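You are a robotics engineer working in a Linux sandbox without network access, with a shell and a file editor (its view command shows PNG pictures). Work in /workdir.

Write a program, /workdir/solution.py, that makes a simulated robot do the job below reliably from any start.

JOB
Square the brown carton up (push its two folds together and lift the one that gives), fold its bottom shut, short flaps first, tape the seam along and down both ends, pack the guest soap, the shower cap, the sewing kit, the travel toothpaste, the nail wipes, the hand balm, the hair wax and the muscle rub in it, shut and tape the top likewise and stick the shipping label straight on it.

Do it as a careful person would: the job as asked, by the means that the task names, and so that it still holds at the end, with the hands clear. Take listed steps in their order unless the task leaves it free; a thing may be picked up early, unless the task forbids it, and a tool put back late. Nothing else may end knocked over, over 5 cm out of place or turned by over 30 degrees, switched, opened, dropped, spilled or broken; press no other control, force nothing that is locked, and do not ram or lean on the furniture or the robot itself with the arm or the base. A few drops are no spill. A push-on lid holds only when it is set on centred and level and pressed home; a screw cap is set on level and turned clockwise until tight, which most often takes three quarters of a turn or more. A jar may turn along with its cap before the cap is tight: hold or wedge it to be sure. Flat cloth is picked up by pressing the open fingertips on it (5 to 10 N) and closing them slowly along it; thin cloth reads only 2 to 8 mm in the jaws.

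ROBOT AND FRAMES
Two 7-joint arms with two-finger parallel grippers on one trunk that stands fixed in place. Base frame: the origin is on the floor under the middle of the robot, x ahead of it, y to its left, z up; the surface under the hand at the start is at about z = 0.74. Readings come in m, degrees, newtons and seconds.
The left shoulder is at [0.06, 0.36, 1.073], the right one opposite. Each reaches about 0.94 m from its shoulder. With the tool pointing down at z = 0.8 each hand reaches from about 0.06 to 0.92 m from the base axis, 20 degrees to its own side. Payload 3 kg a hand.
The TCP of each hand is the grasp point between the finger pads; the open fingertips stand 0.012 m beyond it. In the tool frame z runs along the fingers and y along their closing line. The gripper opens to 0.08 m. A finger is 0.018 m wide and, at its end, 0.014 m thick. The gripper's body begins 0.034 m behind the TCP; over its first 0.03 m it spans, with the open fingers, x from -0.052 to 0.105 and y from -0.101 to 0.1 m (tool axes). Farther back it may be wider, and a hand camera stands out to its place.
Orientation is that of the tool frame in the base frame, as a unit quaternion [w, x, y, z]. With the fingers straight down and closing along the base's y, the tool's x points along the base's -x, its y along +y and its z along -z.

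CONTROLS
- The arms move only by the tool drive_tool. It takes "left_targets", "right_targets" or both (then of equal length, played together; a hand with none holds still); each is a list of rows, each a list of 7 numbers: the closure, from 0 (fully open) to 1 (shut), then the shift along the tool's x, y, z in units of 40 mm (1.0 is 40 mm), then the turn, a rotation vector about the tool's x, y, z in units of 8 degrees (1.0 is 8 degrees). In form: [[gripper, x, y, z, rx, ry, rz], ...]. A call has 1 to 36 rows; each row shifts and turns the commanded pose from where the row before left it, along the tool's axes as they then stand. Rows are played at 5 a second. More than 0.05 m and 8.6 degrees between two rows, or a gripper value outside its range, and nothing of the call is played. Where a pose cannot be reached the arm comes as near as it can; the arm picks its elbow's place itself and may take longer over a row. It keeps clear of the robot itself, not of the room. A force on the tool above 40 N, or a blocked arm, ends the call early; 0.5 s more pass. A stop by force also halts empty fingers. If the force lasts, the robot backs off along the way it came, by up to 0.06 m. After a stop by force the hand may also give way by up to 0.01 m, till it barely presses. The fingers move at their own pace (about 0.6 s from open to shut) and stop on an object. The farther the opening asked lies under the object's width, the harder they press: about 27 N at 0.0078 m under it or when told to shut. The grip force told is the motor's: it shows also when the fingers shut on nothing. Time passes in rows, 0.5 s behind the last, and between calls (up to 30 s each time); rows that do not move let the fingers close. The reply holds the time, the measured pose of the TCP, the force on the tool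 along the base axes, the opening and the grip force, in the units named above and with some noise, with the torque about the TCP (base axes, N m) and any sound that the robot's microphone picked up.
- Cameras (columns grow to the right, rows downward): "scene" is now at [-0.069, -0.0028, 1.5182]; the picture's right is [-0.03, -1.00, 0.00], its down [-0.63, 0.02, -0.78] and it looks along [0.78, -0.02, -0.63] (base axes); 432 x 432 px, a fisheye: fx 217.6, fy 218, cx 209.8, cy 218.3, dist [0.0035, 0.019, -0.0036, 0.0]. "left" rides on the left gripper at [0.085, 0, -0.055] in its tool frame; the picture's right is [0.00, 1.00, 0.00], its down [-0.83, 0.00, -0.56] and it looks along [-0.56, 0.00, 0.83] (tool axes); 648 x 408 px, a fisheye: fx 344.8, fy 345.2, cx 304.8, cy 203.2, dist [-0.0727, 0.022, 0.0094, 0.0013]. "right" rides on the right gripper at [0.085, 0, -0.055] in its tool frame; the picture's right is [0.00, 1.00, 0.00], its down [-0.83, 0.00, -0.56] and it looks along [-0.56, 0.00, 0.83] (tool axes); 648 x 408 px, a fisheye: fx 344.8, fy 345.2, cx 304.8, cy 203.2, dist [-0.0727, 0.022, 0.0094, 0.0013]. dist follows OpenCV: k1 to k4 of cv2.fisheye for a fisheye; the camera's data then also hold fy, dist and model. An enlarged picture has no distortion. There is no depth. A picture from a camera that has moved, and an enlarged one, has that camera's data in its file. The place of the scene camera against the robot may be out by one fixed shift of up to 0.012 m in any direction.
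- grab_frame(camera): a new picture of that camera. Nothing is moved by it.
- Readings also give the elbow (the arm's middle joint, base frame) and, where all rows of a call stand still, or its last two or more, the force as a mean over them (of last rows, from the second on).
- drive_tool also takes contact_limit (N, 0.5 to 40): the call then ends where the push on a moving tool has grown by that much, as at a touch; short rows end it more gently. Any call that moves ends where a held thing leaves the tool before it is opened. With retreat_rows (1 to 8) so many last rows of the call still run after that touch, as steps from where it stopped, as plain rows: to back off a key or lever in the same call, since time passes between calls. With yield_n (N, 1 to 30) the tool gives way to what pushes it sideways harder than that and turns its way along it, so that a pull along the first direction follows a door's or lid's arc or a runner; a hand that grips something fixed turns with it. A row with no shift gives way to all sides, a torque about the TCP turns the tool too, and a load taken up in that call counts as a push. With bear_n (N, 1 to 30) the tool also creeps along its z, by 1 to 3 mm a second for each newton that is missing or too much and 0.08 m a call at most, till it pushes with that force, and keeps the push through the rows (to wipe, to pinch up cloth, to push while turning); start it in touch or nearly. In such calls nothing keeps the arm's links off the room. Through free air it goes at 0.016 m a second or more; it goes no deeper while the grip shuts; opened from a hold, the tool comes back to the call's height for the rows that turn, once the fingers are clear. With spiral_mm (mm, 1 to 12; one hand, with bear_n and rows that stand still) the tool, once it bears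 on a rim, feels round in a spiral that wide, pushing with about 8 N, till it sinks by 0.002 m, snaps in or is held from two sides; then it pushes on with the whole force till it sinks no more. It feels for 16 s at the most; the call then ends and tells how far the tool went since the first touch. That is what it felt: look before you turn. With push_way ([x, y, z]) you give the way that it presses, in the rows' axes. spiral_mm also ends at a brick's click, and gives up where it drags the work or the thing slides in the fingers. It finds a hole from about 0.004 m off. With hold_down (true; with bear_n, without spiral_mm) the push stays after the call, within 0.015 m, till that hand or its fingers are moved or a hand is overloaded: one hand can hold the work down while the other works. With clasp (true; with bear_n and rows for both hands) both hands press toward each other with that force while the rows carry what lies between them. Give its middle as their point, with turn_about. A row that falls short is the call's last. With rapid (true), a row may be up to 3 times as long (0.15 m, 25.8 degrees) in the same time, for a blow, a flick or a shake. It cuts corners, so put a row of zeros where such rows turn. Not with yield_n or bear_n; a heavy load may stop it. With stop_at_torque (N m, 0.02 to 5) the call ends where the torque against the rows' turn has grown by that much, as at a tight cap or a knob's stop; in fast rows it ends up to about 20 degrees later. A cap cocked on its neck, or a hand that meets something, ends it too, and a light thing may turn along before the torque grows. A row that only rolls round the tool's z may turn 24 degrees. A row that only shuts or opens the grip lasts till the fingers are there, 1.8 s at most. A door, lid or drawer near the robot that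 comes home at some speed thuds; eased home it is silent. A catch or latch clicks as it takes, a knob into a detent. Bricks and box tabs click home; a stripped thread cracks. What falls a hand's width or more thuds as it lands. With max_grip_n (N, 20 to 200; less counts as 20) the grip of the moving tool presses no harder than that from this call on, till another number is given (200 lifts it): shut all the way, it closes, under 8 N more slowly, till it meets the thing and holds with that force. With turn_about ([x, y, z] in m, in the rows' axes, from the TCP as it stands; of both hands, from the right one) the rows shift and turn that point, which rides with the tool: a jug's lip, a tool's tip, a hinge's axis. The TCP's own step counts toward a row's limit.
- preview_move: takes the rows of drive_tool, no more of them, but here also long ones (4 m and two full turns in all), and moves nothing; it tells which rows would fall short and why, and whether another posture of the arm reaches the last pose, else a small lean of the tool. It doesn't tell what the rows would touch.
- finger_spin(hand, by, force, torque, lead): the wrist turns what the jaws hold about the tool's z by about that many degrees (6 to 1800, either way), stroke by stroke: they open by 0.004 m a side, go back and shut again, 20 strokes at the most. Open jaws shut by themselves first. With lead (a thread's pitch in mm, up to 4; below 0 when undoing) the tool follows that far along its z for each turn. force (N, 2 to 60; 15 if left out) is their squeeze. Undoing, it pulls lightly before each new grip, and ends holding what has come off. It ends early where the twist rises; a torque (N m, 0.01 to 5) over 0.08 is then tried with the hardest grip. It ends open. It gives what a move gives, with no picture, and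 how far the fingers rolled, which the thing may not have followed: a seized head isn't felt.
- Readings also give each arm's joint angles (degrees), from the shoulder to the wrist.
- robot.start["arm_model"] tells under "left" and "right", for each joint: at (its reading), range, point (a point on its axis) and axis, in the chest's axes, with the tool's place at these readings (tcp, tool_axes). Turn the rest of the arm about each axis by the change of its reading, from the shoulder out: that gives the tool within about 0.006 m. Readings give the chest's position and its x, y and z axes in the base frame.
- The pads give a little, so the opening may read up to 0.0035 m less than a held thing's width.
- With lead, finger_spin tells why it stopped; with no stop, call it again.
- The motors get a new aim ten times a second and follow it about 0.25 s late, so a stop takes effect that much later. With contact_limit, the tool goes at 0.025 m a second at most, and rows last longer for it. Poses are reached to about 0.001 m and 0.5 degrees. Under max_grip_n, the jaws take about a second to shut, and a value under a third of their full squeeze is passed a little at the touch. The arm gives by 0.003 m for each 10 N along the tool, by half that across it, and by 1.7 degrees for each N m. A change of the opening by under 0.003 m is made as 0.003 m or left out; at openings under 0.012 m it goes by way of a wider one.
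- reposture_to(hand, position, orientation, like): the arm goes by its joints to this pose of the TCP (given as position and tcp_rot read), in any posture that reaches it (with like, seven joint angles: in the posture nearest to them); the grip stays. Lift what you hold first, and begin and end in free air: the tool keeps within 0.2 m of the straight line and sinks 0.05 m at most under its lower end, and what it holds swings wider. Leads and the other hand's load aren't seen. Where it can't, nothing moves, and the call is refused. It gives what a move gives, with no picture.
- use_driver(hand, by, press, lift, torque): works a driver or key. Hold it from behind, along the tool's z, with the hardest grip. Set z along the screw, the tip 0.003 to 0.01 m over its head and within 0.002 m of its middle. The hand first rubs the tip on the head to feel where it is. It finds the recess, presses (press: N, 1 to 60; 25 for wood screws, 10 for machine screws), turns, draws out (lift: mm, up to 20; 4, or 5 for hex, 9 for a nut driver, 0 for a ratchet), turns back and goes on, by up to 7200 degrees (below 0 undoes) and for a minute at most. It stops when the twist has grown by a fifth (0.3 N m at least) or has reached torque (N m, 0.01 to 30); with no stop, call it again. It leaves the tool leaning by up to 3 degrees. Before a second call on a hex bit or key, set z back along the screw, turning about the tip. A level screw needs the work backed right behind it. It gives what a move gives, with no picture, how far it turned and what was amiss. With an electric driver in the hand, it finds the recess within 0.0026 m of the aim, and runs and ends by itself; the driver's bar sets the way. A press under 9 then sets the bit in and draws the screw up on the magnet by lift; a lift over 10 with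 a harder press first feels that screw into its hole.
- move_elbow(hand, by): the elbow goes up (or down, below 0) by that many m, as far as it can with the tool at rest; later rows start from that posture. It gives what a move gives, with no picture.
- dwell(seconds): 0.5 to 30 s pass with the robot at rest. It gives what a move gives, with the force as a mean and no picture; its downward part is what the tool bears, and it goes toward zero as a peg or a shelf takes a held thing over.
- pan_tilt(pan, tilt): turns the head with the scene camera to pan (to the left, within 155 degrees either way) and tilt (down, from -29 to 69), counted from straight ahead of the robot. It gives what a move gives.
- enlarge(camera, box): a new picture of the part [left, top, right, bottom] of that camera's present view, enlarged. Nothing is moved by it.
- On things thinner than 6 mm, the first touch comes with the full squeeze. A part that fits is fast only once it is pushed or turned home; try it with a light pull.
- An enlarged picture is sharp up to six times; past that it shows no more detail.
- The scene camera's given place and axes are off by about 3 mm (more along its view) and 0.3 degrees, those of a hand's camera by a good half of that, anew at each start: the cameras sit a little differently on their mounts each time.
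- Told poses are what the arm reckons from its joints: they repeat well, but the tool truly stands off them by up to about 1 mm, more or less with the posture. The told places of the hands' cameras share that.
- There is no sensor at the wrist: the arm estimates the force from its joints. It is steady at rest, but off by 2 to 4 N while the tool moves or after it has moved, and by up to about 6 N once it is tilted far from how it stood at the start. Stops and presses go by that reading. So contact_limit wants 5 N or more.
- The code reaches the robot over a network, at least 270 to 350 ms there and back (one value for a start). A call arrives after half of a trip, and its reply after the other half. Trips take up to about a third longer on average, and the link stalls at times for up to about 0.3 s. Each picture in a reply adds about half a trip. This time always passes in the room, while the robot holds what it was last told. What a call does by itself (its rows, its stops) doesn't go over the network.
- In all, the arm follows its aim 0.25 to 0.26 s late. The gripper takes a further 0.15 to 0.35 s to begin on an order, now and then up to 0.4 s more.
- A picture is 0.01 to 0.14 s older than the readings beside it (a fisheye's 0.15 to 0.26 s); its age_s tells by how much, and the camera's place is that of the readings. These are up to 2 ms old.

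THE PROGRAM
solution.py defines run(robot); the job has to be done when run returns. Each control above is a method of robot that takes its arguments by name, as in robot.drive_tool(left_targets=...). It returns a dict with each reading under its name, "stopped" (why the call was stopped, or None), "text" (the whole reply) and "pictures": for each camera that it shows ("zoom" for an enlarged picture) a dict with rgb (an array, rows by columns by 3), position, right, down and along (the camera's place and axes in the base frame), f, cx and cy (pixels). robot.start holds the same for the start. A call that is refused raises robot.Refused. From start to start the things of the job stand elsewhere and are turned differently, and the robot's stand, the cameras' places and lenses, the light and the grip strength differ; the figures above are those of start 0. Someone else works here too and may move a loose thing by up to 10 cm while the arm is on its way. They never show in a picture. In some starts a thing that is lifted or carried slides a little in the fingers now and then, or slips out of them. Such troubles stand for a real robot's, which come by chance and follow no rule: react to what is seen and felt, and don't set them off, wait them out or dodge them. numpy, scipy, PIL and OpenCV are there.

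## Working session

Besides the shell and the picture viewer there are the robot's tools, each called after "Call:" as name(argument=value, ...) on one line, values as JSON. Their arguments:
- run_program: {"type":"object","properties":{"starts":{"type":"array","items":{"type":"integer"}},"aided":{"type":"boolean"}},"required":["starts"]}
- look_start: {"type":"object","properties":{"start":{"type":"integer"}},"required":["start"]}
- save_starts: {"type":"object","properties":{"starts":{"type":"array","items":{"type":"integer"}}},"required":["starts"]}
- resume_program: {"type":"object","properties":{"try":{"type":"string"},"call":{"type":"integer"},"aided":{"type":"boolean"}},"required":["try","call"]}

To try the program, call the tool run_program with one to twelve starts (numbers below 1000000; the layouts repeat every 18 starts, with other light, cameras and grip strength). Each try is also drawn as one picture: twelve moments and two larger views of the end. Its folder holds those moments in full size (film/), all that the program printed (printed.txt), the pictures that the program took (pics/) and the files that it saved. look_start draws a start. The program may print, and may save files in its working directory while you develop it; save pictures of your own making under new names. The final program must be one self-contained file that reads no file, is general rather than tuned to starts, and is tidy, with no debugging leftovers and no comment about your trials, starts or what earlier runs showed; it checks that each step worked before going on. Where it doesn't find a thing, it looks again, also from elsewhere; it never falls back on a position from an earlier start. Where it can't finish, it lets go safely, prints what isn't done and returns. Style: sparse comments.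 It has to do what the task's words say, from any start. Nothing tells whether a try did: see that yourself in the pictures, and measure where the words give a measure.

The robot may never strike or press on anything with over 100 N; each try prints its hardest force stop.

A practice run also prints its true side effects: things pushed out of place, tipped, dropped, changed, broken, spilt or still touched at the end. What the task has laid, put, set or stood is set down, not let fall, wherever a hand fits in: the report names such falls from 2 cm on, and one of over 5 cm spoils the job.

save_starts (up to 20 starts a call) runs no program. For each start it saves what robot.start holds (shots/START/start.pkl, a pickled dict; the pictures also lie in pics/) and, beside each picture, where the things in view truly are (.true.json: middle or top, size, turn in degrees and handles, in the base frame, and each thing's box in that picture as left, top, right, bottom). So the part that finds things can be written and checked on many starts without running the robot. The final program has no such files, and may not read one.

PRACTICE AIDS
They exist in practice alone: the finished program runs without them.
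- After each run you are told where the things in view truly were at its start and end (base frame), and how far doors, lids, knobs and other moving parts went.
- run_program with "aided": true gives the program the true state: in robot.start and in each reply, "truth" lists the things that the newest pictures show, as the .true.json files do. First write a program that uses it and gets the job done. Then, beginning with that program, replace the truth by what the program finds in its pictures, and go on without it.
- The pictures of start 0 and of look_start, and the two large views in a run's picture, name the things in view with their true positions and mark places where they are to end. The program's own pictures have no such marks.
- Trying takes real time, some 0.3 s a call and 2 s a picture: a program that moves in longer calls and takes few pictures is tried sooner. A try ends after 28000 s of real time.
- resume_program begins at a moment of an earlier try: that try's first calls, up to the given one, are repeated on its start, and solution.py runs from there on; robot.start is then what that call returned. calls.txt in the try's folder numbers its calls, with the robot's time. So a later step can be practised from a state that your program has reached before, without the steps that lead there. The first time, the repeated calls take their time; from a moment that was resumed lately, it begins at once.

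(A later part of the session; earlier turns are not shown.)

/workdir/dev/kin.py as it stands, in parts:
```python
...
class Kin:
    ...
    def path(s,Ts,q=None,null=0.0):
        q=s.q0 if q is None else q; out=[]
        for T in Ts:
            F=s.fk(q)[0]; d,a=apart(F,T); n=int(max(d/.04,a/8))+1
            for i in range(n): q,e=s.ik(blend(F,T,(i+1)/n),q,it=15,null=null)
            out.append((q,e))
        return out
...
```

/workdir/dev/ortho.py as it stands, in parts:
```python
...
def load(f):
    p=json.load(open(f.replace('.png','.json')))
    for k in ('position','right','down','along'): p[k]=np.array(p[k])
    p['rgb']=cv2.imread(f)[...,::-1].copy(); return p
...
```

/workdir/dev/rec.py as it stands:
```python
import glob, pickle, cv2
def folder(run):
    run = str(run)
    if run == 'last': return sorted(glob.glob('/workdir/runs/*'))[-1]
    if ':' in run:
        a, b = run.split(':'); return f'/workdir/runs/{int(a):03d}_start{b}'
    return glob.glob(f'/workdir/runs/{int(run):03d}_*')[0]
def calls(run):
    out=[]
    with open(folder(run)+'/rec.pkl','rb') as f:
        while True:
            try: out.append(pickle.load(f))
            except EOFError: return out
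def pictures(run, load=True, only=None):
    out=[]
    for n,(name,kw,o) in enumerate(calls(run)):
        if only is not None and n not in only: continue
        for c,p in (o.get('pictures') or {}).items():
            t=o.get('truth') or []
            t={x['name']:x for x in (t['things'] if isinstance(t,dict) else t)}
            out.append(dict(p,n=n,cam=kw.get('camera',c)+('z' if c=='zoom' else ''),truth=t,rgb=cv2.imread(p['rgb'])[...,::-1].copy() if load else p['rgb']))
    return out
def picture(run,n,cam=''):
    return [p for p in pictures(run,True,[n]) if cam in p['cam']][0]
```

```bash
cd /workdir; cat src/b_shapes.py src/c_see.py src/d_find.py
```

```text
# ---------------------------------------------------------------- shapes, each a list of convex parts

GUN_RED = [block((-.153, -.023), (-.027, -.008), (.016, .044)), drum(.034, .009, .037, [.053])]
GUN = GUN_RED + [drum(.034, .009, .054, (0, .058)), block((-.03, .154), (-.063, -.01), (0, .055))]
LABEL = [block((-LABEL_LONG / 2, LABEL_LONG / 2), (-LABEL_WIDE / 2, LABEL_WIDE / 2), [LABEL_HEIGHT])]
FEEDER = LABEL + [block((-.03, .08), (-.058, .058), (0, LABEL_HEIGHT))]


def tube_shape(angle):
    """The carton on its side, from flat (0) to square (90), about the middle of the wall that it lies on."""
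    low = [(y, z) for y in (LONG / 2 + .001, -LONG / 2 - .001) for z in (.001, .009)]
    high = [(y - WIDE * cos(angle), z + WIDE * sin(angle)) for y, z in low]
    return [np.array([[x, y, z] for x in (-TALL, TALL) for y, z in low + high])]


def carton_shape(height, flaps):
    """The upright carton about its middle; the flaps (near, far, left, right) count inward from upright."""
    parts = [block((-END, END), (-FLANK, FLANK), (-height, LONG_CREASE))]
    for heading, angle in zip((180, 0, 90, -90), flaps):
        out, half, crease = (LONG / 2, WIDE / 2, SHORT_CREASE) if heading % 180 == 0 else (WIDE / 2, LONG / 2, LONG_CREASE)
        hinge = turn('z', heading) @ shift(out + CARD / 2, 0, crease) @ turn('y', -angle)
        parts.append(apply(hinge, block((-CARD / 2, CARD / 2), (-half, half), (0, FLAP))))
    return parts


def hand_points(opening):
    across = np.linspace(-.101, .101, 15)
    fingers = [[x, side * (opening / 2 + y), z] for side in (-1, 1) for x in (-.009, 0, .009)
               for y, z in ((0, TIP), (.007, TIP), (.014, TIP), (.014, -.004), (.02, -.018), (.025, -.03))]
    return np.vstack([fingers, block((-.02, 0, .02), across, [-.034]), block((-.03, .03), across, (-.06, -.1)),
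                      block([-.052], (-.016, 0, .016), (-.04, -.06, -.082)),
                      block((.073, .09, .107), (-.014, 0, .014), (-.045, -.08)), drum(0, 0, .046, (-.11, -.15, -.2))])


@dataclass(eq=False)
class Good:
    name: str
    size: tuple
    round: bool
    pose: np.ndarray

    def shape(self, pose=None):
        a, b, height = self.size
        part = drum(0, 0, a / 2, (0, height)) if self.round else block((-a / 2, a / 2), (-b / 2, b / 2), (0, height))
        return [apply(self.pose if pose is None else pose, part)]


# ---------------------------------------------------------------- pictures

def fill(image, corners, value=1):
    cv2.fillConvexPoly(image, cv2.convexHull(np.int32(corners * 8)), value, shift=3)


def disc(width):
    return cv2.getStructuringElement(cv2.MORPH_ELLIPSE, (width, width))


class View:
    """A hand camera's picture, freed of its distortion, its colours measured against the bare table's."""
    FOCAL, WIDTH, HEIGHT = 320., 900, 520

    def __init__(self, picture, pose, opening):
        self.position = np.array(picture['position'])
        self.axes = np.array([picture['right'], picture['down'], picture['along']])
        x, y = np.meshgrid((np.arange(self.WIDTH) - self.WIDTH / 2) / self.FOCAL,
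                           (np.arange(self.HEIGHT) - self.HEIGHT / 2) / self.FOCAL)
        radius = np.hypot(x, y) + 1e-9
        angle = np.arctan(radius)
        scale = angle * np.polyval([*picture['dist'][::-1], 1], angle ** 2) / radius
        u = np.float32(picture['cx'] + picture['f'] * x * scale)
        v = np.float32(picture['cy'] + picture['fy'] * y * scale)
        rows, columns = picture['rgb'].shape[:2]
        own = [np.array([[x, side * (opening / 2 + y), z] for x in (-.01, .01) for y, z in
                         ((-.002, .013), (.015, .013), (-.002, -.01), (.029, -.034), (.006, -.034))])
               for side in (-1, 1)] + [block((0, .022), (-.1, .1), [-.034])]
        self.seen = (u > 0) & (v > 0) & (u < columns - 1) & (v < rows - 1) & ~self.mask(placed(pose, own))
        self.weight = np.float32(self.seen * np.cos(angle) ** 3)
        self.measure_colours(cv2.remap(picture['rgb'], u, v, cv2.INTER_LINEAR))

    def measure_colours(self, rgb):
        g = np.log(cv2.GaussianBlur(np.float32(rgb), (0, 0), .7) + 12)
        tones = np.dstack([g[..., 0] - g[..., 2], 1.5 * g[..., 1] - .75 * (g[..., 0] + g[..., 2]), g.mean(2)])
        blue = self.seen & (tones[..., 0] < -.08) & (abs(tones[..., 1]) < .18) & (tones[..., 2] > 3.9)
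        table = np.median(tones[blue], 0) if blue.any() else np.float32([-.2, 0, 4.8])

        def smooth(layer):
            small = cv2.resize(layer, None, fx=1 / 6, fy=1 / 6, interpolation=cv2.INTER_AREA)
            return cv2.resize(cv2.GaussianBlur(small, (0, 0), 4), (self.WIDTH, self.HEIGHT))

        off = tones - table
        for tolerance in (.14, .08):
            bare = self.seen & (np.hypot(off[..., 0], off[..., 1]) < tolerance) & (abs(off[..., 2] + .2) < .6)
            bare = cv2.erode(np.float32(bare), disc(5))
            off = tones - (smooth(tones * bare[..., None]) + .002 * table) / (smooth(bare)[..., None] + .002)
        warm, green, self.light = off.transpose(2, 0, 1)
        odd = np.hypot(warm, green) + np.interp(self.light, (-2, -.8, -.7, 0, 1), (1, -.1, -.1, 0, .3))
        self.thing = cv2.morphologyEx(np.float32(np.clip(odd / .06 - 2, -1, 1)), cv2.MORPH_CLOSE, disc(3))
        self.hue = np.degrees(np.arctan2(green, warm - .22))
        self.strength = np.hypot(green, warm - .22)

    def coloured(self, hue, strength, light=(-3, 1), tolerance=16):
        lit = (self.light > light[0]) & (self.light < light[1])
        return (abs(wrap(self.hue - hue)) < tolerance) & (self.strength > strength) & lit

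    def white(self):
        pale = np.uint8((self.thing > 0) & (self.strength < .3) & (self.light > -.05))
        return cv2.morphologyEx(pale, cv2.MORPH_CLOSE, disc(15)) > 0

    def project(self, points):
        d = (points - self.position) @ self.axes.T
        return d[..., :2] / np.maximum(d[..., 2:], .01) * self.FOCAL + (self.WIDTH / 2, self.HEIGHT / 2)

    def mask(self, parts, margin=0):
        out = np.zeros((self.HEIGHT, self.WIDTH), np.uint8)
        for part in parts:
            fill(out, self.project(part))
        return cv2.dilate(out, disc(2 * margin + 1)) > 0

    def sample(self, layer, points):
        uv = np.float32(self.project(points))
        return cv2.remap(np.float32(layer * self.seen), uv[..., 0], uv[..., 1], cv2.INTER_LINEAR)


class Evidence:
    """For each pixel of some views, from -1 to 1, whether it shows the thing that is looked for."""

    def __init__(self, views, layer):
        self.views = views
        self.layers = [np.float32(layer(view) * view.weight) for view in views]

    def covered(self, parts):
        total = 0.
        for view, layer in zip(self.views, self.layers):
            outlines = [view.project(part) for part in parts]
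            corners = np.vstack(outlines)
            low, high = (np.int32(np.clip(c, 0, (view.WIDTH, view.HEIGHT))) for c in (corners.min(0), corners.max(0) + 2))
            if (high > low).all():
                mask = np.zeros((high - low)[::-1], np.uint8)
                for outline in outlines:
                    fill(mask, outline - low)
                total += cv2.mean(layer[low[1]:high[1], low[0]:high[0]], mask)[0] * cv2.countNonZero(mask)
        return total

    def agreement(self, parts):
        masks = [view.mask(parts) for view in self.views]
        area = sum(view.weight[mask].sum() for view, mask in zip(self.views, masks))
        return sum(layer[mask].sum() for layer, mask in zip(self.layers, masks)) / (area + 20)

    def explains(self, parts):
        share = self.covered(parts) / (sum(layer[layer > 0].sum() for layer in self.layers) + 20)
        self.debug = self.agreement(parts), share
        return self.agreement(parts) > .45 and share > .5

    def fit(self, shape, starts, steps, halvings=5):
        """The numbers, from the best of the starts on, for which the shape covers the most evidence."""
        best = np.array(max(starts, key=lambda p: self.covered(shape(*p))), float)
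        score = self.covered(shape(*best))
        for level in range(halvings + 1):
            for _ in range(15):
                before = best
                for step in np.diag(steps) / 2 ** level:
                    for trial in (best + step, best - step):
                        if (value := self.covered(shape(*trial))) > score:
                            best, score = trial, value
                            break
                if best is before:
                    break
                while (value := self.covered(shape(*(trial := 2 * best - before)))) > score:
                    before, best, score = best, trial, value
        return best

    def locate(self, parts, x, y, yaws, step=.008):
        """Where a rigid thing stands on the table, and how well the pictures bear that out."""
        pose = flat(*self.fit(lambda *p: placed(flat(*p), parts), [(x, y, yaw) for yaw in yaws], (step, step, 6)))
        return pose, self.agreement(placed(pose, parts))


class Plan:
    """A grid over the table, seen from above."""
    CELL, CORNER, SIZE = .0025, np.array([.35, -.9]), (320, 640)
    POINTS = np.dstack([*(np.indices(SIZE) * CELL + CORNER[:, None, None]), np.full(SIZE, TABLE)])

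    @classmethod
    def of(cls, views, layer, height=0.):
        return np.array([view.sample(layer(view), cls.POINTS + (0, 0, height)) for view in views])

    @classmethod
    def peak(cls, grid, width):
        smooth = cv2.GaussianBlur(np.float32(grid), (0, 0), width / cls.CELL / 3)
        return (*cls.POINTS[np.unravel_index(smooth.argmax(), cls.SIZE)][:2], smooth.max())

    @classmethod
    def heights(cls, parts):
        grid = np.zeros(cls.SIZE, np.float32)
        for part in sorted(parts, key=lambda p: p[:, 2].max()):
            fill(grid, (part[:, 1::-1] - cls.CORNER[::-1]) / cls.CELL, float(part[:, 2].max() - TABLE))
        return grid

    @classmethod
    def at(cls, grid, points):
        index = np.clip(np.rint((points[..., :2] - cls.CORNER) / cls.CELL), 0, np.array(cls.SIZE) - 1).astype(int)
        return grid[index[..., 0], index[..., 1]]

    @classmethod
    def depth(cls, region):
        return cv2.distanceTransform(np.uint8(region), cv2.DIST_L2, 5) * cls.CELL

    @classmethod
    def grown(cls, grid, by):
        return cv2.dilate(np.float32(grid), disc(2 * round(by / cls.CELL) + 1))


# ---------------------------------------------------------------- finding things

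def find_table(views):
    bare = cv2.erode(np.uint8((Plan.of(views, lambda v: v.thing) < -.5).any(0)), disc(5))
    _, labels, stats, _ = cv2.connectedComponentsWithStats(bare)
    if len(stats) < 2:
        raise Trouble('the table is not in view')
    large = np.flatnonzero(stats[1:, cv2.CC_STAT_AREA] > .15 * stats[1:, cv2.CC_STAT_AREA].max()) + 1
    table = np.zeros(Plan.SIZE, np.uint8)
    fill(table, cv2.boxPoints(cv2.minAreaRect(cv2.findNonZero(np.uint8(np.isin(labels, large))))))
    return cv2.dilate(table, disc(5)) > 0


def over(view, region):
    """The pixels whose rays meet the table's plane within a region of the plan."""
    x, y = np.meshgrid(np.arange(view.WIDTH) - view.WIDTH / 2, np.arange(view.HEIGHT) - view.HEIGHT / 2)
    rays = np.dstack([x, y, np.full(x.shape, view.FOCAL)]) @ view.axes
    reach = (TABLE - view.position[2]) / np.minimum(rays[..., 2:], -1e-3)
    return Plan.at(region, view.position + rays * reach) > 0


def card_evidence(views, table, others):
    def layer(view):
        card = view.coloured(CARD_HUE, .3)
        return np.where(card, over(view, table) & ~view.mask(others), np.minimum(view.thing, -.2))
    return Evidence(views, layer)


def find_gun(views, table, expected=None):
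    def red(view):
        return view.coloured(GUN_HUE, .6)
    x, y, _ = Plan.peak(Plan.of(views, red, .053).sum(0) * table, .07)
    starts = [(*apply(flat(x, y, yaw), (-.034, -.009, 0))[:2], yaw) for yaw in range(-180, 180, 10)]
    if expected is not None:
        starts.append((*expected[:2, 3], yaw_of(expected)))
    evidence = Evidence(views, lambda v: 2. * red(v) - 1)
    pose = flat(*evidence.fit(lambda *p: placed(flat(*p), GUN_RED), starts, (.004, .004, 3)))
    return pose if evidence.agreement(placed(pose, GUN_RED)) > .5 else None


def narrow(region, width):
    """The parts of a region of the plan that are nowhere as wide as that."""
    wide = cv2.morphologyEx(np.uint8(region), cv2.MORPH_OPEN, disc(round(width / Plan.CELL)))
    return region & (Plan.grown(wide, .005) == 0)


def find_label(views, table, expected=None):
    white = cv2.morphologyEx(Plan.of(views, View.white, LABEL_HEIGHT).max(0), cv2.MORPH_CLOSE, disc(9)) > .5
    dark = Plan.of(views, lambda v: (v.light < -.45) & (v.strength < .3), LABEL_HEIGHT).max(0)
    inner = Plan.depth(narrow(white, .095) & table) > .025
    x, y, _ = Plan.peak(inner * cv2.GaussianBlur(dark, (0, 0), 15), .06)
    if expected is not None:
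        x, y = expected[:2, 3]
    pose, fit = Evidence(views, lambda v: 2. * v.white() - 1).locate(LABEL, x, y, range(-75, 90, 15))
    return flat(*pose[:2, 3], wrap(yaw_of(pose), 180)) if fit > .35 else None


def find_tube(views, table, others):
    """The pose of the carton that lies on its side, and the angle between its walls."""
    evidence = card_evidence(views, table, others)
    x, y, _ = Plan.peak(Plan.of(views, lambda v: v.coloured(CARD_HUE, .3)).sum(0) * table, .25)
    starts = [(x, y + WIDE / 2 * cos(angle), yaw, angle) for yaw in range(-30, 31, 10) for angle in (1, 30, 55, 80)]

    def shape(x, y, yaw, angle):
        return placed(flat(x, y, yaw), tube_shape(max(angle, 0)))
    *pose, angle = best = evidence.fit(shape, starts, (.02, .02, 6, 8), 6)
    return (flat(*pose), max(angle, 0)) if evidence.explains(shape(*best)) else None


def find_carton(views, table, others, height, expected, flaps):
    """The pose of the middle of the upright carton, and the angles of its upper flaps."""
    evidence = card_evidence(views, table, others)
    x, y, _ = Plan.peak(Plan.of(views, lambda v: v.coloured(CARD_HUE, .3), height).prod(0) * table, .2)
    starts = [(*expected[:2, 3], yaw_of(expected))] + [(x, y, yaw_of(expected) + yaw) for yaw in range(-90, 90, 15)]

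    def shape(x, y, yaw, *flaps):
        return placed(flat(x, y, yaw, TABLE + height), carton_shape(height, np.clip(flaps, -100, 90)))
    pose = evidence.fit(lambda *p: shape(*p, *flaps), starts, (.008, .008, 4), 3)
    best = evidence.fit(shape, [(*pose, *flaps)], (.004, .004, 2, 16, 16, 16, 16), 4)
    if not evidence.explains(shape(*best)):
        return None
    return flat(*best[:3], TABLE + height), np.clip(best[3:], -100, 90)


def find_clutter(views, table, known):
    """Heights for whatever else hides the table: the wider, the taller it is taken to be."""
    bare = (Plan.of(views, lambda v: v.thing) < -.5).any(0) | (Plan.grown(Plan.heights(known), .015) > 0)
    return 3 * np.maximum(Plan.depth(~bare) - .008, 0) * table


def good_evidence(views, table, others):
    return Evidence(views, lambda v: np.where(over(v, table) & ~v.mask(others), v.thing, np.minimum(v.thing, 0)))


def find_goods(views, table, others, names):
    """Each good by its colour among the small things on the table, then its place by its outline."""
    free = {view: ~view.mask(others, 4) for view in views}
    solid = Plan.of(views, lambda v: v.thing * free[v], .018)
    small = narrow((solid.min(0) > -.3) & (solid.max(0) > .3) & (Plan.depth(table) > .012), .08)
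    small = cv2.morphologyEx(np.uint8(small), cv2.MORPH_OPEN, disc(7))
    looks = Plan.of(views, free.get, .018).sum(0) + .5
    goods = []
    for name in names:
        size, *colour = GOODS[name]
        tinted = Plan.of(views, lambda v: v.coloured(*colour, 8) & free[v], size[2] - .006).sum(0) / looks
        x, y, amount = Plan.peak(tinted * small, .05)
        if amount > .015:
            x, y, _ = Plan.peak(small * (np.linalg.norm(Plan.POINTS[..., :2] - (x, y), axis=2) < .04), .05)
            goods.append(Good(name, size, size[0] == size[1], flat(x, y, 0)))
            goods[-1].amount = amount
    rough = {good: [apply(good.pose, drum(0, 0, .012, (0, .02)))] for good in goods}
    for _ in range(2):
        for good in goods:
            evidence = good_evidence(views, table, others + [p for g in goods if g is not good for p in rough[g]])
            good.pose, good.fit = evidence.locate(good.shape(np.eye(4)), *good.pose[:2, 3], range(0, 180, 15))
            rough[good] = good.shape()
    return goods
```

```bash
cd /workdir; cat dev/build.sh dev/exp.sh dev/notes.sh dev/log.sh dev/trace.py dev/dbg.py dev/x2.py dev/x5.py dev/x4.py; ls runs | tail -30
```

```text
#!/bin/bash
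# build.sh [final | stop_after_method|- [run call]]
cd /workdir
if [ "$1" = final ]; then cat src/*.py > solution.py; else
cat src/*.py dev/dbg.py dev/trace.py > solution.py
if [ -n "$1" ] && [ "$1" != - ]; then sed -i "s/^STOP_AFTER = None/STOP_AFTER = '$1'/" solution.py; fi
if [ -n "$2" ]; then sed -i "s/^REPLAY = None/REPLAY = ('$2', $3)/" solution.py; fi; fi
python3 -m py_compile solution.py
#!/bin/bash
# exp.sh file : solution = src + Spy + an experiment that defines exp(r)
cd /workdir; cat src/*.py dev/dbg.py dev/$1 > solution.py
cat >> solution.py <<'P'

def run(robot):
    import traceback
    r = Spy(robot)
    try: exp(r)
    except Exception: r.say('CRASH', traceback.format_exc()[-900:])
P
python3 -m py_compile solution.py
#!/bin/bash
# notes.sh run-prefix [grep pattern] : the traced remarks of runs
for d in /workdir/runs/$1*; do echo "--- $(basename $d)"; awk '/^#/{n=$1} /^>>/{sub(/^>> /,""); print n,$0} /^    !!/{if ($0 !~ /!! heard: (rip|snap|, )*$/) print n,substr($0,5,230)} /^(Traceback|  File|    [a-z]{3}|[A-Z])/{print}' $d/log.txt | grep -E "${2:-.}" | sed "s/'//g"; done
#!/bin/bash
# log.sh run[:start] [fields, default pF] [from] [to]
python3 - "$1" "${2:-pF}" "${3:-0}" "${4:-99999}" <<'P'
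import sys,re
sys.path.insert(0,'/workdir/dev')
from rec import folder
keep=sys.argv[2]; n=0; out=[]
for l in open(folder(sys.argv[1])+'/log.txt'):
    l=l.rstrip()
    if l.startswith('#'):
        n=int(l[1:].split()[0])
    if not int(sys.argv[3])<=n<=int(sys.argv[4]): continue
    if l.startswith('#'):
        hands=[h[0] for h in ('left','right') if h+'_targets' in l] or ['l','r']
        if 'b' in keep: hands=['l','r']
        if keep!='-' and 'enlarge' not in l and 'grab' not in l: out.append(re.sub(r'drive_tool |_targets|eft|ight| t=\S+','',l))
    elif l.startswith('    !!'): out.append(f'  #{n}'+l[3:260])
    elif l.startswith('    '):
        if l[4] in hands and keep!='-':
            f=re.findall(r'(\w)=(\[[^\]]*\]|\S+)',l); out[-1]+=' |'+l[4]+' '+' '.join(k+v.replace(', ',' ') for k,v in f if k in keep)
    else: out.append(f'  #{n} '+l.replace("'",''))
print('\n'.join(out))
P
import traceback
_Job, _run, _explains = Job, run, Evidence.explains
STOP_AFTER = None
def _e(P, t, dy=0, per=360):
    if P is None or t is None: return 'none'
    c = t.get('centre') or t['top']
    return f"({(P[0,3]-c[0])*1e3:.1f} {(P[1,3]-c[1])*1e3:.1f} {wrap(yaw_of(P)-t['yaw']-dy,per):.1f})"
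class Stop(BaseException): pass
def _wrap(name, after=None):
    f = getattr(_Job, name)
    def g(s, *a, **k):
        r = s.arms.robot
        if after is None: r.say('==', name, *[x.name for x in a if hasattr(x, 'name')], f't={r.t}')
        try: out = f(s, *a, **k)
        except Trouble as e:
            if not getattr(e, 'told', 0): r.say('TROUBLE in', name, e); e.told = 1
            raise
        if after: after(s, r, *a)
        if name == STOP_AFTER: raise Stop
        return out
    g.__name__ = name; g.__doc__ = f.__doc__; setattr(_Job, name, g)
def _goods(s, r, *a): r.say('goods', ' '.join(g.name[-4:] + _e(g.pose, r.truth.get(g.name), 0, .01 if g.round else 180) for g in s.goods))
def _survey(s, r): r.say('survey gun', _e(s.gun, r.truth.get('red tape gun')), 'label', _e(s.label, r.truth.get('shipping label'), 90), 'flat', _e(s.tube, r.truth.get('brown carton'), 90), round(s.angle), 'spot', s.spot[:2, 3])
def _tube(s, r): r.say('tube', s.tube[:2, 3], round(yaw_of(s.tube), 1), _e(s.tube, r.fresh.get('brown carton'), 90), round(s.angle), 'true', [v['now'] for k, v in r.fresh.items() if k.endswith(('left wall', 'right wall'))])
def _carton(s, r, *a):
    t = r.truth.get('brown carton'); e = ''
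    if t:
        b = r.truth.get('brown carton back wall'); c = (np.array(t['centre']) + b['centre']) / 2 if b else t['centre']
        e = _e(s.carton, dict(centre=list(c), yaw=t['yaw']), 0, 180) + f" z={c[2]:.3f}"
    end = 'top' if s.height == TOP else 'bottom'
    r.say('carton', s.carton[:2, 3], round(yaw_of(s.carton), 1), e, s.flaps.round(), 'true', {k.split()[2][0]: round(v['now']) for k, v in r.fresh.items() if k.endswith(end + ' flap')})
def _approach(s, r, g, h, p, o): r.say('at', g.name, h, 'lean', round(np.degrees(np.arccos(min(1, -p[2, 2])))), _e(g.pose, r.truth.get(g.name), 0, .01 if g.round else 180))
def _gun(s, r): r.say('gun', _e(s.gun, r.fresh.get('red tape gun')))
for _n, _a in dict(see_goods=_goods, survey=_survey, look_at_tube=_tube, look_at_carton=_carton, approach=_approach, take_gun=_gun).items(): _wrap(_n, _a)
for _n in 'let_go look_again make_room slide_flat bend_open stand_up fold_short_bottom straighten fold_long_bottom shut_bottom turn_over splay pack put_in fold_short_top shut_top tape stick_label'.split(): _wrap(_n)
def run(robot):
    r = Spy(robot)
    def explains(s, parts):
        ok = _explains(s, parts)
        if min(s.debug) < .7: r.say('explains', np.round(s.debug, 2), ok)
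        return ok
    Evidence.explains = explains
    try: _run(r)
    except Stop: pass
    except Exception: r.say('CRASH', traceback.format_exc()[-700:])
    r.say('END t=', r.t)
import pickle, time, os, sys, glob, shutil
np.set_printoptions(precision=4, suppress=True, linewidth=200)
REPLAY = None
class Spy:
    """development wrapper: logs every call, keeps the truth, replays an earlier try's replies"""
    def __init__(s, robot):
        s._r = robot; s.start = robot.start; s.Refused = robot.Refused; s.n = 0; s.truth = {}; s.fresh = {}; s.log = open('log.txt', 'w'); s.t0 = time.time(); s.t = 0
        s.old, s.upto = (glob.glob(f'/workdir/runs/{REPLAY[0]}*')[0], REPLAY[1]) if REPLAY else (None, 0)
        os.makedirs('p', exist_ok=True); s.rec = open('rec.pkl', 'wb'); s.past = []
        if s.old:
            with open(s.old + '/rec.pkl', 'rb') as f:
                s.past = [pickle.load(f) for _ in range(s.upto + 1)]
            s.start = s._full(s.past[0][2])
        s._keep('start', {}, s.start, s.past[0][2] if s.old else None); s._take(s.start)
    def _full(s, o):
        o = dict(o)
        if o.get('pictures'):
            o['pictures'] = {c: dict(p, rgb=cv2.imread(glob.glob(p['rgb'])[0])[..., ::-1].copy()) for c, p in o['pictures'].items()}
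        return o
    def _keep(s, name, kw, o, thin=None):
        if thin is None:
            thin = dict(o)
            if o.get('pictures'):
                thin['pictures'] = {}
                for c, p in o['pictures'].items():
                    cv2.imwrite(f'p/{s.n:03d}_{c}.png', p['rgb'][..., ::-1], [cv2.IMWRITE_PNG_COMPRESSION, 1])
                    thin['pictures'][c] = dict(p, rgb=s._home() + f'/p/{s.n:03d}_{c}.png')
        pickle.dump((name, kw, thin), s.rec); s.rec.flush()
    def _home(s):
        return os.getcwd()
    def _take(s, o):
        t = o.get('truth')
        if t:
            s.fresh = {x['name']: x for x in (t['things'] if isinstance(t, dict) else t)}
            s.truth.update(s.fresh)
    def __getattr__(s, name):
        f = getattr(s._r, name)
        def call(**kw):
            s.n += 1
            if s.n <= s.upto:
                name0, kw0, thin = s.past[s.n]; o = s._full(thin)
                if name0 != name: raise RuntimeError(f'replay mismatch at {s.n}: {name0} vs {name}')
                if repr(kw0) != repr(kw): s.say('REPLAY DIFFERS at', s.n)
                s._keep(name0, kw0, o, thin)
            else:
                o = f(**kw); s._keep(name, kw, o)
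            if o.get('pictures'): s._take(o)
            s.t = o.get('t', s.t)
            line = f"#{s.n} t={s.t} {name} " + ' '.join(f"{k}={len(v) if 'targets' in k else v}" for k, v in kw.items())
            if 'left_position' in o:
                for h in ('left', 'right'):
                    w_, x_, y_, z_ = o[h+'_tcp_rot']; Z = Rotation.from_quat([x_, y_, z_, w_]).as_matrix()[:, 2]
                    line += f"\n    {h[0]} p={o[h+'_position']} z={np.round(Z,2).tolist()} F={o[h+'_force']} M={o[h+'_ft_torque']} w={o[h+'_width']} g={o[h+'_gripper_force']} q={o[h+'_joint angles']}"
                known = ('stops so far', 't:', 'left_', 'right_', 'chest', 'head', 'left joints', 'right joints')
                extra = [l for l in o['text'].split('\n') if not l.startswith(known)]
                if extra or o['stopped']: line += f"\n    !! " + ' | '.join(extra)
            s.log.write(line + '\n'); s.log.flush()
            return o
        return call
    def say(s, *a):
        s.log.write('>> ' + ' '.join(str(x) for x in a) + '\n'); s.log.flush()
    def parts(s):
        short = lambda k: k.replace('brown carton ', '').replace(' flap', '').replace('bottom', 'B').replace('top', 'T')
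        s.say({short(k): v['now'] for k, v in s.fresh.items() if 'now' in v}, {k[-6:]: (v.get('centre'), v.get('yaw'), v.get('tilt')) for k, v in s.fresh.items() if k in ('brown carton',)})
def exp(r):
    a=Arms(r); a.opening['right']=.055
    gun=flat(.732,-.354,-2)
    a.travel(0,right=raised(gun@GUN_GRIP,.04))
    a.go(right=gun@GUN_GRIP,contact_limit=12); a.jaws('right',0); a.go(right=a.aim['right'],rest=3,max_grip_n=100)
    def look():
        r.grab_frame(camera='right'); t=r.truth['red tape gun']; r.say('gun in hand',apply(inverse(a.pose('right')),t['centre']),apply(inverse(GUN_GRIP),(0,0,.029)),t['tilt'],t['yaw'])
    a.go(right=raised(a.aim['right'],.1),speed=.15); look()
    a.go(right=shift(.66,-.355,1.016)@tool((0,0,0),0,16),speed=.15)
    carton=flat(.648,.0005,-1,TABLE+TALL); R=ROLLER_RADIUS; tail=TOP-.065
    above = carton @ rolling(END + .025, TOP + .05, 0)
    a.go(right=[shift(0, -.15, 0) @ above, above], rest=1); a.sync('right'); look()
    def roll(*p,**k): a.go(right=[carton@rolling(*q) for q in p],**{'speed':.035,**k})
    def lag(): r.say('lag',(inverse(carton) @ (a.pose('right') - a.aim['right']) @ ROLLER)[:3, 3]*1e3)
    for pre in (.009,.011,.013,.016,.02,.025,.03):
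        roll((END+.025,tail,0),speed=.1); a.said=''
        roll((END+R-pre,tail,0),speed=.02,rest=2); lag()
        roll((END+R-pre,tail+.02,0),speed=.03); lag()
        if 'heard: rip' in a.said: break
        roll((END+.025,tail+.02,0),speed=.05)
    r.say('pre',pre)
    pre=.004; roll((END+R-pre,tail+.03,0),speed=.03)
    roll((END + R - pre, TOP + R, 0), (END - .002, TOP + R + .001, 0), (END - .008, TOP + R + .001, 0), speed=.03)
    roll((END - .015, TOP + R - .004, 0),rest=1); lag()
    roll((END - .04, TOP + R - .004, 0)); look()
    a.opening['left']=.05
    a.go([carton @ straddling(.02), carton @ steadying(.02)])
    [a.go(carton @ steadying(g), speed=.02,rest=1) for g in (.012,.008,.005,.003)]
    r_=R
    for x, tilt in ((0, 5), (.015 - END, 10)): roll((x, TOP + R - .004, tilt), speed=.04)
    roll(*[(.015 * (1 - share) - END, TOP + R - .004, 10 + 50 * share) for share in np.linspace(0, 1, 6)], speed=.08, spin=20)
    roll(*[(-END - (R - .002) * sin(angle), TOP + (R - .004) * cos(angle), 60) for angle in (0, 30, 60, 90)], speed=.03)
    roll((.005 - END - R, TOP - .015, 60), (.005 - END - R, tail, 60), speed=.03, rest=1); lag()
    roll((-.005 - END - R, tail, 60), (-.005 - END - R, TOP - .04, 55), (-END - R, TOP - .04, 45), spin=15); a.said=''
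    for deeper in (.002, .004, .006):
        roll((deeper - END - R, TOP - .04, 40), spin=15, rest=2)
        if 'snap' in a.said: break
    a.move_by(right=(-.04,0,.02)); look()
    a.go(right=shift(0,-.14,.06)@a.aim['right'])
    r.enlarge(camera='scene',box=[170,130,260,220])
def exp(r):
    global ROLLER
    ROLLER = inverse(tool((-.042, -.0175, .032))) @ shift(.1415, -.0505, .029)
    a=Arms(r); a.opening['right']=0
    carton=flat(.6425,-.0015,-1,TABLE+TALL); R=ROLLER_RADIUS; tail=TOP-.065
    def roll(*p,**k): a.go(right=[carton@rolling(*q) for q in p],**{'speed':.035,**k})
    def lag(): r.say('lag',(inverse(carton) @ (a.pose('right') - a.aim['right']) @ ROLLER)[:3, 3]*1e3)
    for pre in (.0,.001,.002,.003,.004,.005,.006,.007,.008,.009,.011):
        roll((END+R+.008,tail,0),speed=.05,rest=1); a.said=''
        roll((END+R-pre,tail,0),speed=.02,rest=1); r.say('pre',pre); lag()
        roll((END+R-pre,tail+.045,0),speed=.03); lag()
        if 'heard: rip' in a.said: break
        roll((END+R+.008,tail+.045,0),speed=.04)
        if 'heard: rip' in a.said: break
    r.enlarge(camera='scene',box=[170,130,260,220])
def exp(r):
    a=Arms(r); a.opening['right']=.055
    gun=flat(.732,-.354,-2)
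    def look():
        r.grab_frame(camera='right'); t=r.truth['red tape gun']; r.say('gun in hand',apply(inverse(a.pose('right')),t['centre']),apply(inverse(GUN_GRIP),(0,0,.029)),t['tilt'],t['centre'])
    a.travel(0,right=gun@shift(-.012,0,.04)@GUN_GRIP)
    a.go(right=gun@shift(-.012,0,0)@GUN_GRIP,contact_limit=12); a.jaws('right',.029)
    a.go(right=gun@shift(.008,0,0)@GUN_GRIP,speed=.03); look(); a.jaws('right',0)
    a.go(right=raised(a.aim['right'],.1),speed=.15); look()
    a.go(right=shift(.66,-.355,1.016)@tool((0,0,0),0,16),speed=.15)
    carton=flat(.648,.0005,-1,TABLE+TALL); R=ROLLER_RADIUS; tail=TOP-.065
    above = carton @ rolling(END + .025, TOP + .05, 0)
    a.go(right=[shift(0, -.15, 0) @ above, above], rest=1); a.sync('right'); look()
    def roll(*p,**k): a.go(right=[carton@rolling(*q) for q in p],**{'speed':.035,**k})
    def lag(): r.say('lag',(inverse(carton) @ (a.pose('right') - a.aim['right']) @ ROLLER)[:3, 3]*1e3)
    for pre in (.007,.010,.013,.018,.025):
        roll((END+.025,tail+.004,0),speed=.1,rest=1); a.said=''
        roll((END+R-pre,tail,0),speed=.02,rest=2); lag()
        roll((END+R-.006,tail,0),(END+R-.006,tail+.035,0),speed=.03); lag(); look()
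        if 'heard: rip' in a.said: break
        roll((END+.025,tail+.035,0),speed=.05)
046_start35
047_start18
047_start19
047_start20
047_start21
048_start22
048_start23
048_start24
048_start25
048_start26
048_start27
048_start28
048_start29
048_start30
048_start31
048_start32
048_start33
049_start36
049_start50
050_start36
050_start37
050_start38
050_start50
051_start38
052_start38
053_start38
054_start38
055_start38
056_start36
057_start36
```

```bash
cd /workdir; for r in 051 052 053; do echo "=== $r"; dev/log.sh $r FMw 0 60 | cut -c1-170 | head -60; done
```

```text
=== 051
#2 r=4 |r F[-0.6 -1.8 -2.4] M[-0.17 0.24 -0.04] w0.022
#4 r=5 |r F[-1.3 -1.8 -4.1] M[-0.06 0.14 0.03] w0.022
#5 r=21 |r F[-1.7 1.1 -2.1] M[-0.53 0.03 -0.38] w0.022
=== 052
#1 r=4 |r F[-0.9 0.5 0.7] M[-0.26 0.03 0.02] w0.0554
#2 r=1 contact_limit=12 |r F[-0.7 -1.0 1.5] M[-0.09 -0.11 -0.01] w0.0554
#3 r=4 |r F[-1.7 -0.7 0.9] M[-0.14 -0.38 0.05] w0.022
#4 r=4 |r F[-1.8 -0.4 -3.8] M[-0.25 0.18 -0.01] w0.022
  #5 >> gun in hand [-0.0389  0.0165  0.0173] [-0.0395  0.0175  0.0145] 4 -2.0
#6 r=5 |r F[-1.2 -0.2 -3.6] M[-0.06 0.15 0.08] w0.022
#7 r=21 |r F[-1.9 0.4 -2.2] M[-0.26 0.09 -0.26] w0.022
  #8 >> gun in hand [-0.0396  0.0174  0.0162] [-0.0395  0.0175  0.0145] 94 87.0
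#9 r=6 |r F[-1.6 1.7 -3.0] M[-0.3 -0.05 -0.33] w0.022
#10 r=6 |r F[-2.0 1.2 -2.8] M[-0.22 0.09 -0.14] w0.022
  #10 >> lag [-1.5908  0.4114  0.2176]
#11 r=8 |r F[-2.5 3.0 -3.7] M[-0.34 0.08 -0.47] w0.022
  #11 >> lag [0.1477 0.0256 0.2366]
#12 r=2 |r F[-3.0 1.7 -2.9] M[-0.44 0.09 -0.33] w0.022
#13 r=3 |r F[-1.7 2.0 -1.9] M[-0.43 -0.05 -0.27] w0.022
#14 r=6 |r F[-1.1 1.0 -2.6] M[-0.09 0.06 -0.17] w0.022
  #14 >> lag [-0.7083  0.2706 -0.3324]
#15 r=8 |r F[-1.7 0.6 -4.4] M[-0.38 -0.1 -0.33] w0.022
  #15 >> lag [-0.4765 -0.3724 -0.1072]
#16 r=2 |r F[-2.7 2.8 -2.8] M[-0.5 -0.23 -0.34] w0.022
#17 r=3 |r F[-2.7 0.7 -2.0] M[-0.34 -0.14 -0.3] w0.022
#18 r=7 |r F[0.0 1.8 -2.6] M[-0.47 -0.2 -0.33] w0.022
  #18 >> lag [ 0.6957 -0.4292 -0.0115]
#19 r=8 |r F[-0.8 1.5 -3.5] M[-0.25 -0.36 -0.45] w0.022
  #19 >> lag [ 0.754  -0.9335 -0.0812]
#20 r=2 |r F[-2.2 3.1 -1.4] M[-0.6 -0.13 -0.24] w0.022
#21 r=3 |r F[-3.5 1.9 -3.3] M[-0.27 -0.07 -0.41] w0.022
#22 r=7 |r F[0.9 1.8 -2.8] M[-0.26 -0.42 -0.29] w0.022
  #22 >> lag [ 2.2118 -1.2916  0.067 ]
#23 r=8 |r F[0.2 0.3 -1.2] M[-0.37 -0.5 -0.4] w0.022
  #23 >> lag [ 1.8949 -1.1403 -0.2403]
#24 r=2 |r F[-3.3 1.8 -2.6] M[-0.43 -0.22 -0.53] w0.022
#25 r=3 |r F[-3.0 1.0 -2.5] M[-0.58 -0.1 -0.25] w0.022
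#26 r=8 |r F[2.4 2.5 -1.9] M[-0.45 -0.59 -0.12] w0.022
  #26 >> lag [ 3.8569 -1.3972  0.3286]
#27 r=8 |r F[0.6 0.4 -3.8] M[-0.09 -0.78 -0.48] w0.022
  #27 >> lag [ 3.3703 -2.6339  0.1168]
#28 r=3 |r F[-3.4 1.4 -2.3] M[-0.47 -0.24 -0.3] w0.022
  #28 >> pre 0.008
#29 r=10 |r F[-0.9 1.9 -1.5] M[-0.43 0.01 -0.06] w0.022
#30 r=3 |r F[-0.2 0.4 6.5] M[-0.4 0.01 -0.07] w0.022
  #30 !! heard: rip
  #30 >> lag [-0.6453 -0.5558  4.8072]
#31 r=4 |r F[-0.2 2.5 7.2] M[-0.5 0.05 -0.14] w0.022
  #31 !! heard: rip
  #32 >> gun in hand [-0.0396  0.0169  0.0169] [-0.0395  0.0175  0.0145] 94 93.0
#33 l=13 |l F[-2.0 -1.8 2.5] M[0.08 0.04 -0.08] w0.0497
  #33 !! heard: rip
#34 l=4 |l F[-1.0 -2.3 5.3] M[0.06 0.18 -0.13] w0.05
  #34 !! stopped in row 4 (left hand): the force on the tool passed its limit at 46 N (the readings are from after the stop); the commanded pose is now the measured one
  #34 >> CRASH Traceback (most recent call last):
  #34   File "solution.py", line 1471, in run
  #34   File "solution.py", line 1454, in exp
  #34   File "solution.py", line 538, in go
  #34 <run_path>.Trouble: stopped in row 4 (left hand): the force on the tool passed its limit at 46 N (the readings are from after the stop); the commanded pose is now t
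  #34 
=== 053
#1 r=4 |r F[-0.8 0.1 0.7] M[-0.25 0.03 0.08] w0.0554
#2 r=1 contact_limit=12 |r F[0.4 -2.2 1.4] M[-0.08 0.13 -0.01] w0.0554
#3 r=4 |r F[-0.6 -1.2 2.1] M[-0.15 0.08 0.03] w0.022
#4 r=4 max_grip_n=100 |r F[-0.6 -1.1 2.1] M[-0.15 0.1 0.01] w0.022
#5 r=4 |r F[-0.5 -1.6 -2.7] M[0.18 0.12 -0.04] w0.022
  #6 >> gun in hand [-0.0387  0.0171  0.017 ] [-0.0387  0.0175  0.0165] 1 -2.0
#7 r=5 |r F[-0.6 0.2 -3.0] M[-0.16 0.39 0.09] w0.022
#8 r=20 |r F[-2.9 2.5 -4.0] M[-0.19 -0.02 -0.31] w0.022
  #9 >> gun in hand [-0.0412  0.0181  0.016 ] [-0.0387  0.0175  0.0165] 90 76.0
#10 r=6 |r F[-2.5 1.0 -2.5] M[-0.42 -0.09 -0.17] w0.022
#11 r=8 |r F[2.2 1.9 -3.7] M[-0.31 -0.6 -0.09] w0.0221
  #11 >> lag [ 3.7619 -0.3318 -0.4569]
#12 r=4 |r F[0.9 2.2 -3.9] M[-0.26 -0.61 -0.41] w0.0221
  #12 >> lag [ 2.9296 -0.1936 -1.088 ]
#13 r=3 |r F[-1.4 2.2 -2.3] M[-0.56 -0.12 -0.38] w0.022
#14 r=2 |r F[-1.9 0.6 -2.4] M[-0.23 -0.01 -0.12] w0.022
#15 r=8 |r F[1.7 1.4 -2.0] M[-0.45 -0.65 -0.54] w0.0221
  #15 >> lag [ 4.4778 -1.2544 -0.7569]
#16 r=4 |r F[-0.1 2.0 -4.4] M[-0.37 -0.65 -0.58] w0.0222
  #16 >> lag [ 3.5991 -1.3303 -2.0656]
#17 r=3 |r F[-3.4 2.1 -0.7] M[-0.62 0.0 -0.53] w0.022
#18 r=2 |r F[-1.1 -0.4 -2.8] M[-0.24 -0.02 -0.07] w0.022
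#19 r=9 |r F[2.8 2.6 -1.6] M[-0.37 -0.58 -0.28] w0.0224
  #19 >> lag [ 3.6612 -0.8286 -1.1685]
#20 r=4 |r F[1.7 2.4 -2.9] M[-0.42 -0.64 -0.36] w0.0224
  #20 >> lag [ 3.2652 -0.306  -0.9344]
#21 r=3 |r F[-3.3 1.5 -3.3] M[-0.12 -0.23 -0.33] w0.022
#22 r=2 |r F[-2.4 3.4 -1.6] M[-0.52 0.03 -0.18] w0.022
#23 r=10 |r F[3.3 1.1 -1.2] M[-0.32 -0.9 -0.25] w0.0227
  #23 >> lag [ 4.2026  0.577  -1.3213]
#24 r=4 |r F[0.3 2.3 -2.9] M[-0.27 -0.77 -0.59] w0.0227
  #24 >> lag [ 3.9774  0.3261 -1.6532]
#25 r=3 |r F[-1.2 2.7 -1.9] M[-0.48 0.03 -0.16] w0.022
#26 r=2 |r F[-1.9 1.2 -2.8] M[-0.25 -0.04 -0.15] w0.022
#27 r=11 |r F[1.9 1.4 -2.0] M[-0.18 -0.81 -0.26] w0.0231
  #27 >> lag [ 3.9595  0.6144 -1.0867]
#28 r=4 |r F[0.3 -0.4 -2.9] M[-0.29 -0.71 -0.63] w0.0231
  #28 >> lag [ 3.4843  0.2231 -1.6041]
#29 r=4 |r F[-3.3 2.1 -2.6] M[-0.44 -0.15 -0.24] w0.022
#30 r=2 |r F[-2.5 1.9 -1.3] M[-0.65 -0.21 -0.27] w0.022
#31 r=12 |r F[2.9 1.5 -2.2] M[-0.37 -0.8 -0.04] w0.0236
  #31 >> lag [ 4.2105  0.5455 -2.0083]
#32 r=4 |r F[0.7 0.8 -2.7] M[-0.45 -0.71 -0.47] w0.0236
  #32 >> lag [ 4.078   0.5463 -2.3041]
#33 r=4 |r F[-4.2 2.1 -2.6] M[-0.52 -0.11 -0.37] w0.022
#34 r=2 |r F[-1.1 1.0 -3.0] M[-0.27 0.03 0.05] w0.022
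#35 r=13 |r F[2.7 2.1 -2.0] M[-0.21 -0.73 -0.14] w0.024
  #35 >> lag [ 5.4684  0.5034 -1.3727]
#36 r=4 |r F[1.3 0.5 -4.6] M[0.12 -0.58 -0.52] w0.0241
  #36 >> lag [ 3.9761  0.2817 -1.4532]
#37 r=5 |r F[-2.7 2.1 -2.6] M[-0.41 -0.25 -0.31] w0.022
  #37 >> pre 0.03
#38 r=4 |r F[-1.2 1.9 -2.5] M[-0.28 -0.38 -0.34] w0.022
#39 r=11 |r F[0.9 1.5 2.1] M[-0.44 -1.01 -0.39] w0.0226
  #39 !! heard: rip
#40 r=3 |r F[2.6 1.6 -0.7] M[-0.74 -0.93 -0.1] w0.0236
  #40 !! heard: rip
  #40 >> lag [ 3.8551  0.16   -2.3344]
#41 r=4 |r F[1.6 2.2 -2.0] M[-0.34 -0.7 -0.56] w0.0264
  #42 >> gun in hand [-0.0464  0.0279  0.0148] [-0.0387  0.0175  0.0165] 86 -17.0
```

```bash
cd /workdir; python3 - <<'P'
import json,glob
f=sorted(glob.glob('shots/*/*right*.true.json'))[:1]; print(f)
import sys; sys.path.insert(0,'dev')
import pickle
with open('runs/053_start38/rec.pkl','rb') as fh:
    while True:
        try: n,kw,o=pickle.load(fh)
        except EOFError: break
        if o.get('truth'):
            t=o['truth']; t=t['things'] if isinstance(t,dict) else t
            last=t
            g=[x for x in t if 'gun' in x['name'] or 'tape' in x['name']]
            if g: keep=g
print(json.dumps(keep)[:1500])
P
cat dev/show.py; cat dev/rec.py; cat dev/t2.py; cat dev/kin.py | head -60
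```

```text
[]
[{"name": "red tape gun", "centre": [0.443, -0.158, 1.088], "size": [0.307, 0.125, 0.058], "yaw": -37.0, "tilt": 72, "foot_top_z": [0.932, 1.245], "handles": [[0.376, -0.118, 1.143]]}]
import sys, cv2, numpy as np, glob, os, pickle
# show.py run cols size numbers|ranges|patterns   -> /tmp/a.png
sys.path.insert(0, os.path.dirname(__file__))
from rec import pictures
run=sys.argv[1]; cols=int(sys.argv[2]); size=int(sys.argv[3])
P=pictures(run, False); fs=[]
for pat in sys.argv[4:] or ['']:
    if pat.isdigit(): fs+=[p for p in P if p['n']==int(pat)]
    elif '-' in pat and pat.replace('-','').isdigit():
        lo,hi=map(int,pat.split('-')); fs+=[p for p in P if lo<=p['n']<=hi]
    else: fs+=[p for p in P if pat in p['cam']]
if os.path.exists('/tmp/a.png'): os.remove('/tmp/a.png')
ims=[]
for p in fs:
    im=cv2.imread(p['rgb'])
    if p['down'][2]>0.05: im=cv2.rotate(im,cv2.ROTATE_180)
    s=size/im.shape[1]
    im=cv2.resize(im,None,fx=s,fy=s,interpolation=cv2.INTER_AREA if s<1 else cv2.INTER_CUBIC)
    cv2.putText(im,f"{p['n']} {p['cam']}",(3,14),0,0.45,(0,255,255),1); ims.append(im)
rows=[]
for i in range(0,len(ims),cols):
    h=max(m.shape[0] for m in ims[i:i+cols]); R=np.zeros((h,size*cols,3),np.uint8)
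    for k,m in enumerate(ims[i:i+cols]): R[:m.shape[0],k*size:k*size+m.shape[1]]=m[:,:size]
    rows.append(R)
cv2.imwrite('/tmp/a.png',np.vstack(rows)); print(len(ims))
import glob, pickle, cv2
def folder(run):
    run = str(run)
    if run == 'last': return sorted(glob.glob('/workdir/runs/*'))[-1]
    if ':' in run:
        a, b = run.split(':'); return f'/workdir/runs/{int(a):03d}_start{b}'
    return glob.glob(f'/workdir/runs/{int(run):03d}_*')[0]
def calls(run):
    out=[]
    with open(folder(run)+'/rec.pkl','rb') as f:
        while True:
            try: out.append(pickle.load(f))
            except EOFError: return out
def pictures(run, load=True, only=None):
    out=[]
    for n,(name,kw,o) in enumerate(calls(run)):
        if only is not None and n not in only: continue
        for c,p in (o.get('pictures') or {}).items():
            t=o.get('truth') or []
            t={x['name']:x for x in (t['things'] if isinstance(t,dict) else t)}
            out.append(dict(p,n=n,cam=kw.get('camera',c)+('z' if c=='zoom' else ''),truth=t,rgb=cv2.imread(p['rgb'])[...,::-1].copy() if load else p['rgb']))
    return out
def picture(run,n,cam=''):
    return [p for p in pictures(run,True,[n]) if cam in p['cam']][0]
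import sys, glob, time; sys.path.insert(0,'/workdir/dev')
from rec import *
for f in sorted(glob.glob('/workdir/src/[a-y]_*.py')): exec(compile(open(f).read(),f,'exec'))
np.set_printoptions(precision=4,suppress=True,linewidth=200)
RUNS=[f"{47 if s<22 else 48}:{s}" for s in range(18,34)]
def views(run, only=None):
    C=calls(run); out=[]; last=None
    for n,(name,kw,o) in enumerate(C):
        if 'left_position' in o: last=o
        if name=='grab_frame' and kw['camera']!='scene' and (only is None or n in only):
            h=kw['camera']; p=dict(o['pictures'][h]); p['rgb']=cv2.imread(p['rgb'])[...,::-1].copy()
            w,x,y,z=last[h+'_tcp_rot']; T=shift(last[h+'_position']); T[:3,:3]=Rotation.from_quat([x,y,z,w]).as_matrix()
            v=View(p,T,last[h+'_width']); v.n=n; v.hand=h; v.T=T; v.pic=p; out.append(v)
            t=o.get('truth') or []; v.truth={x['name']:x for x in (t['things'] if isinstance(t,dict) else t)}
    return out
def alltruth(run):
    T={}
    for name,kw,o in calls(run):
        t=o.get('truth') or []; T.update({x['name']:x for x in (t['things'] if isinstance(t,dict) else t)})
    return T
def err(P,t,dy=0,per=360):
    if P is None or t is None: return 'none'
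    return f"({(P[0,3]-t['centre'][0])*1e3:5.1f} {(P[1,3]-t['centre'][1])*1e3:5.1f} {wrap(yaw_of(P)-t['yaw']-dy,per):5.1f})"
import sys; sys.path.insert(0,'/workdir/dev')
from core import *
import pickle
M=pickle.load(open('/workdir/shots/0/start.pkl','rb'))['arm_model']
CH=shift(0,0,1.073)
class Kin:
    def __init__(s,h):
        m=M[h]; s.q0=np.array(m['at']); s.rng=np.array(m['range']); s.pt=np.array(m['point'])+[0,0,1.073]; s.ax=unit(np.array(m['axis']))
        s.T0=shift(np.array(m['tcp'])+[0,0,1.073]); s.T0[:3,:3]=Rotation.from_matrix(np.array(m['tool_axes']).T).as_matrix()
    def fk(s,q):
        T=np.eye(4); P=[];Ax=[]
        for i in range(7):
            P.append(apply(T,s.pt[i])); Ax.append(T[:3,:3]@s.ax[i])
            T=T@shift(s.pt[i])@turn(s.ax[i],q[i]-s.q0[i])@shift(-s.pt[i])
        return T@s.T0,np.array(P),np.array(Ax)
    def ik(s,T,q,it=60,null=0.0):
        q=np.array(q,float); mid=s.rng.mean(1); half=(s.rng[:,1]-s.rng[:,0])/2
        for _ in range(it):
            F,P,Ax=s.fk(q); e=np.r_[T[:3,3]-F[:3,3],0.3*rotvec(T@inverse(F))]
            J=np.vstack([np.cross(Ax,F[:3,3]-P).T,0.3*Ax.T]); Jp=J.T@np.linalg.inv(J@J.T+1e-4*np.eye(6))
            dq=np.degrees(Jp@e)-null*(np.eye(7)-Jp@J)@(((q-mid)/half)**5*20)
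            q=np.clip(q+dq*min(1,10/(np.abs(dq).max()+1e-9)),s.rng[:,0],s.rng[:,1])
            if np.linalg.norm(e)<1e-4 and not null: break
        return q,apart(s.fk(q)[0],T)
    def path(s,Ts,q=None,null=0.0):
        q=s.q0 if q is None else q; out=[]
        for T in Ts:
            F=s.fk(q)[0]; d,a=apart(F,T); n=int(max(d/.04,a/8))+1
            for i in range(n): q,e=s.ik(blend(F,T,(i+1)/n),q,it=15,null=null)
            out.append((q,e))
        return out
K={h:Kin(h) for h in HANDS}
```

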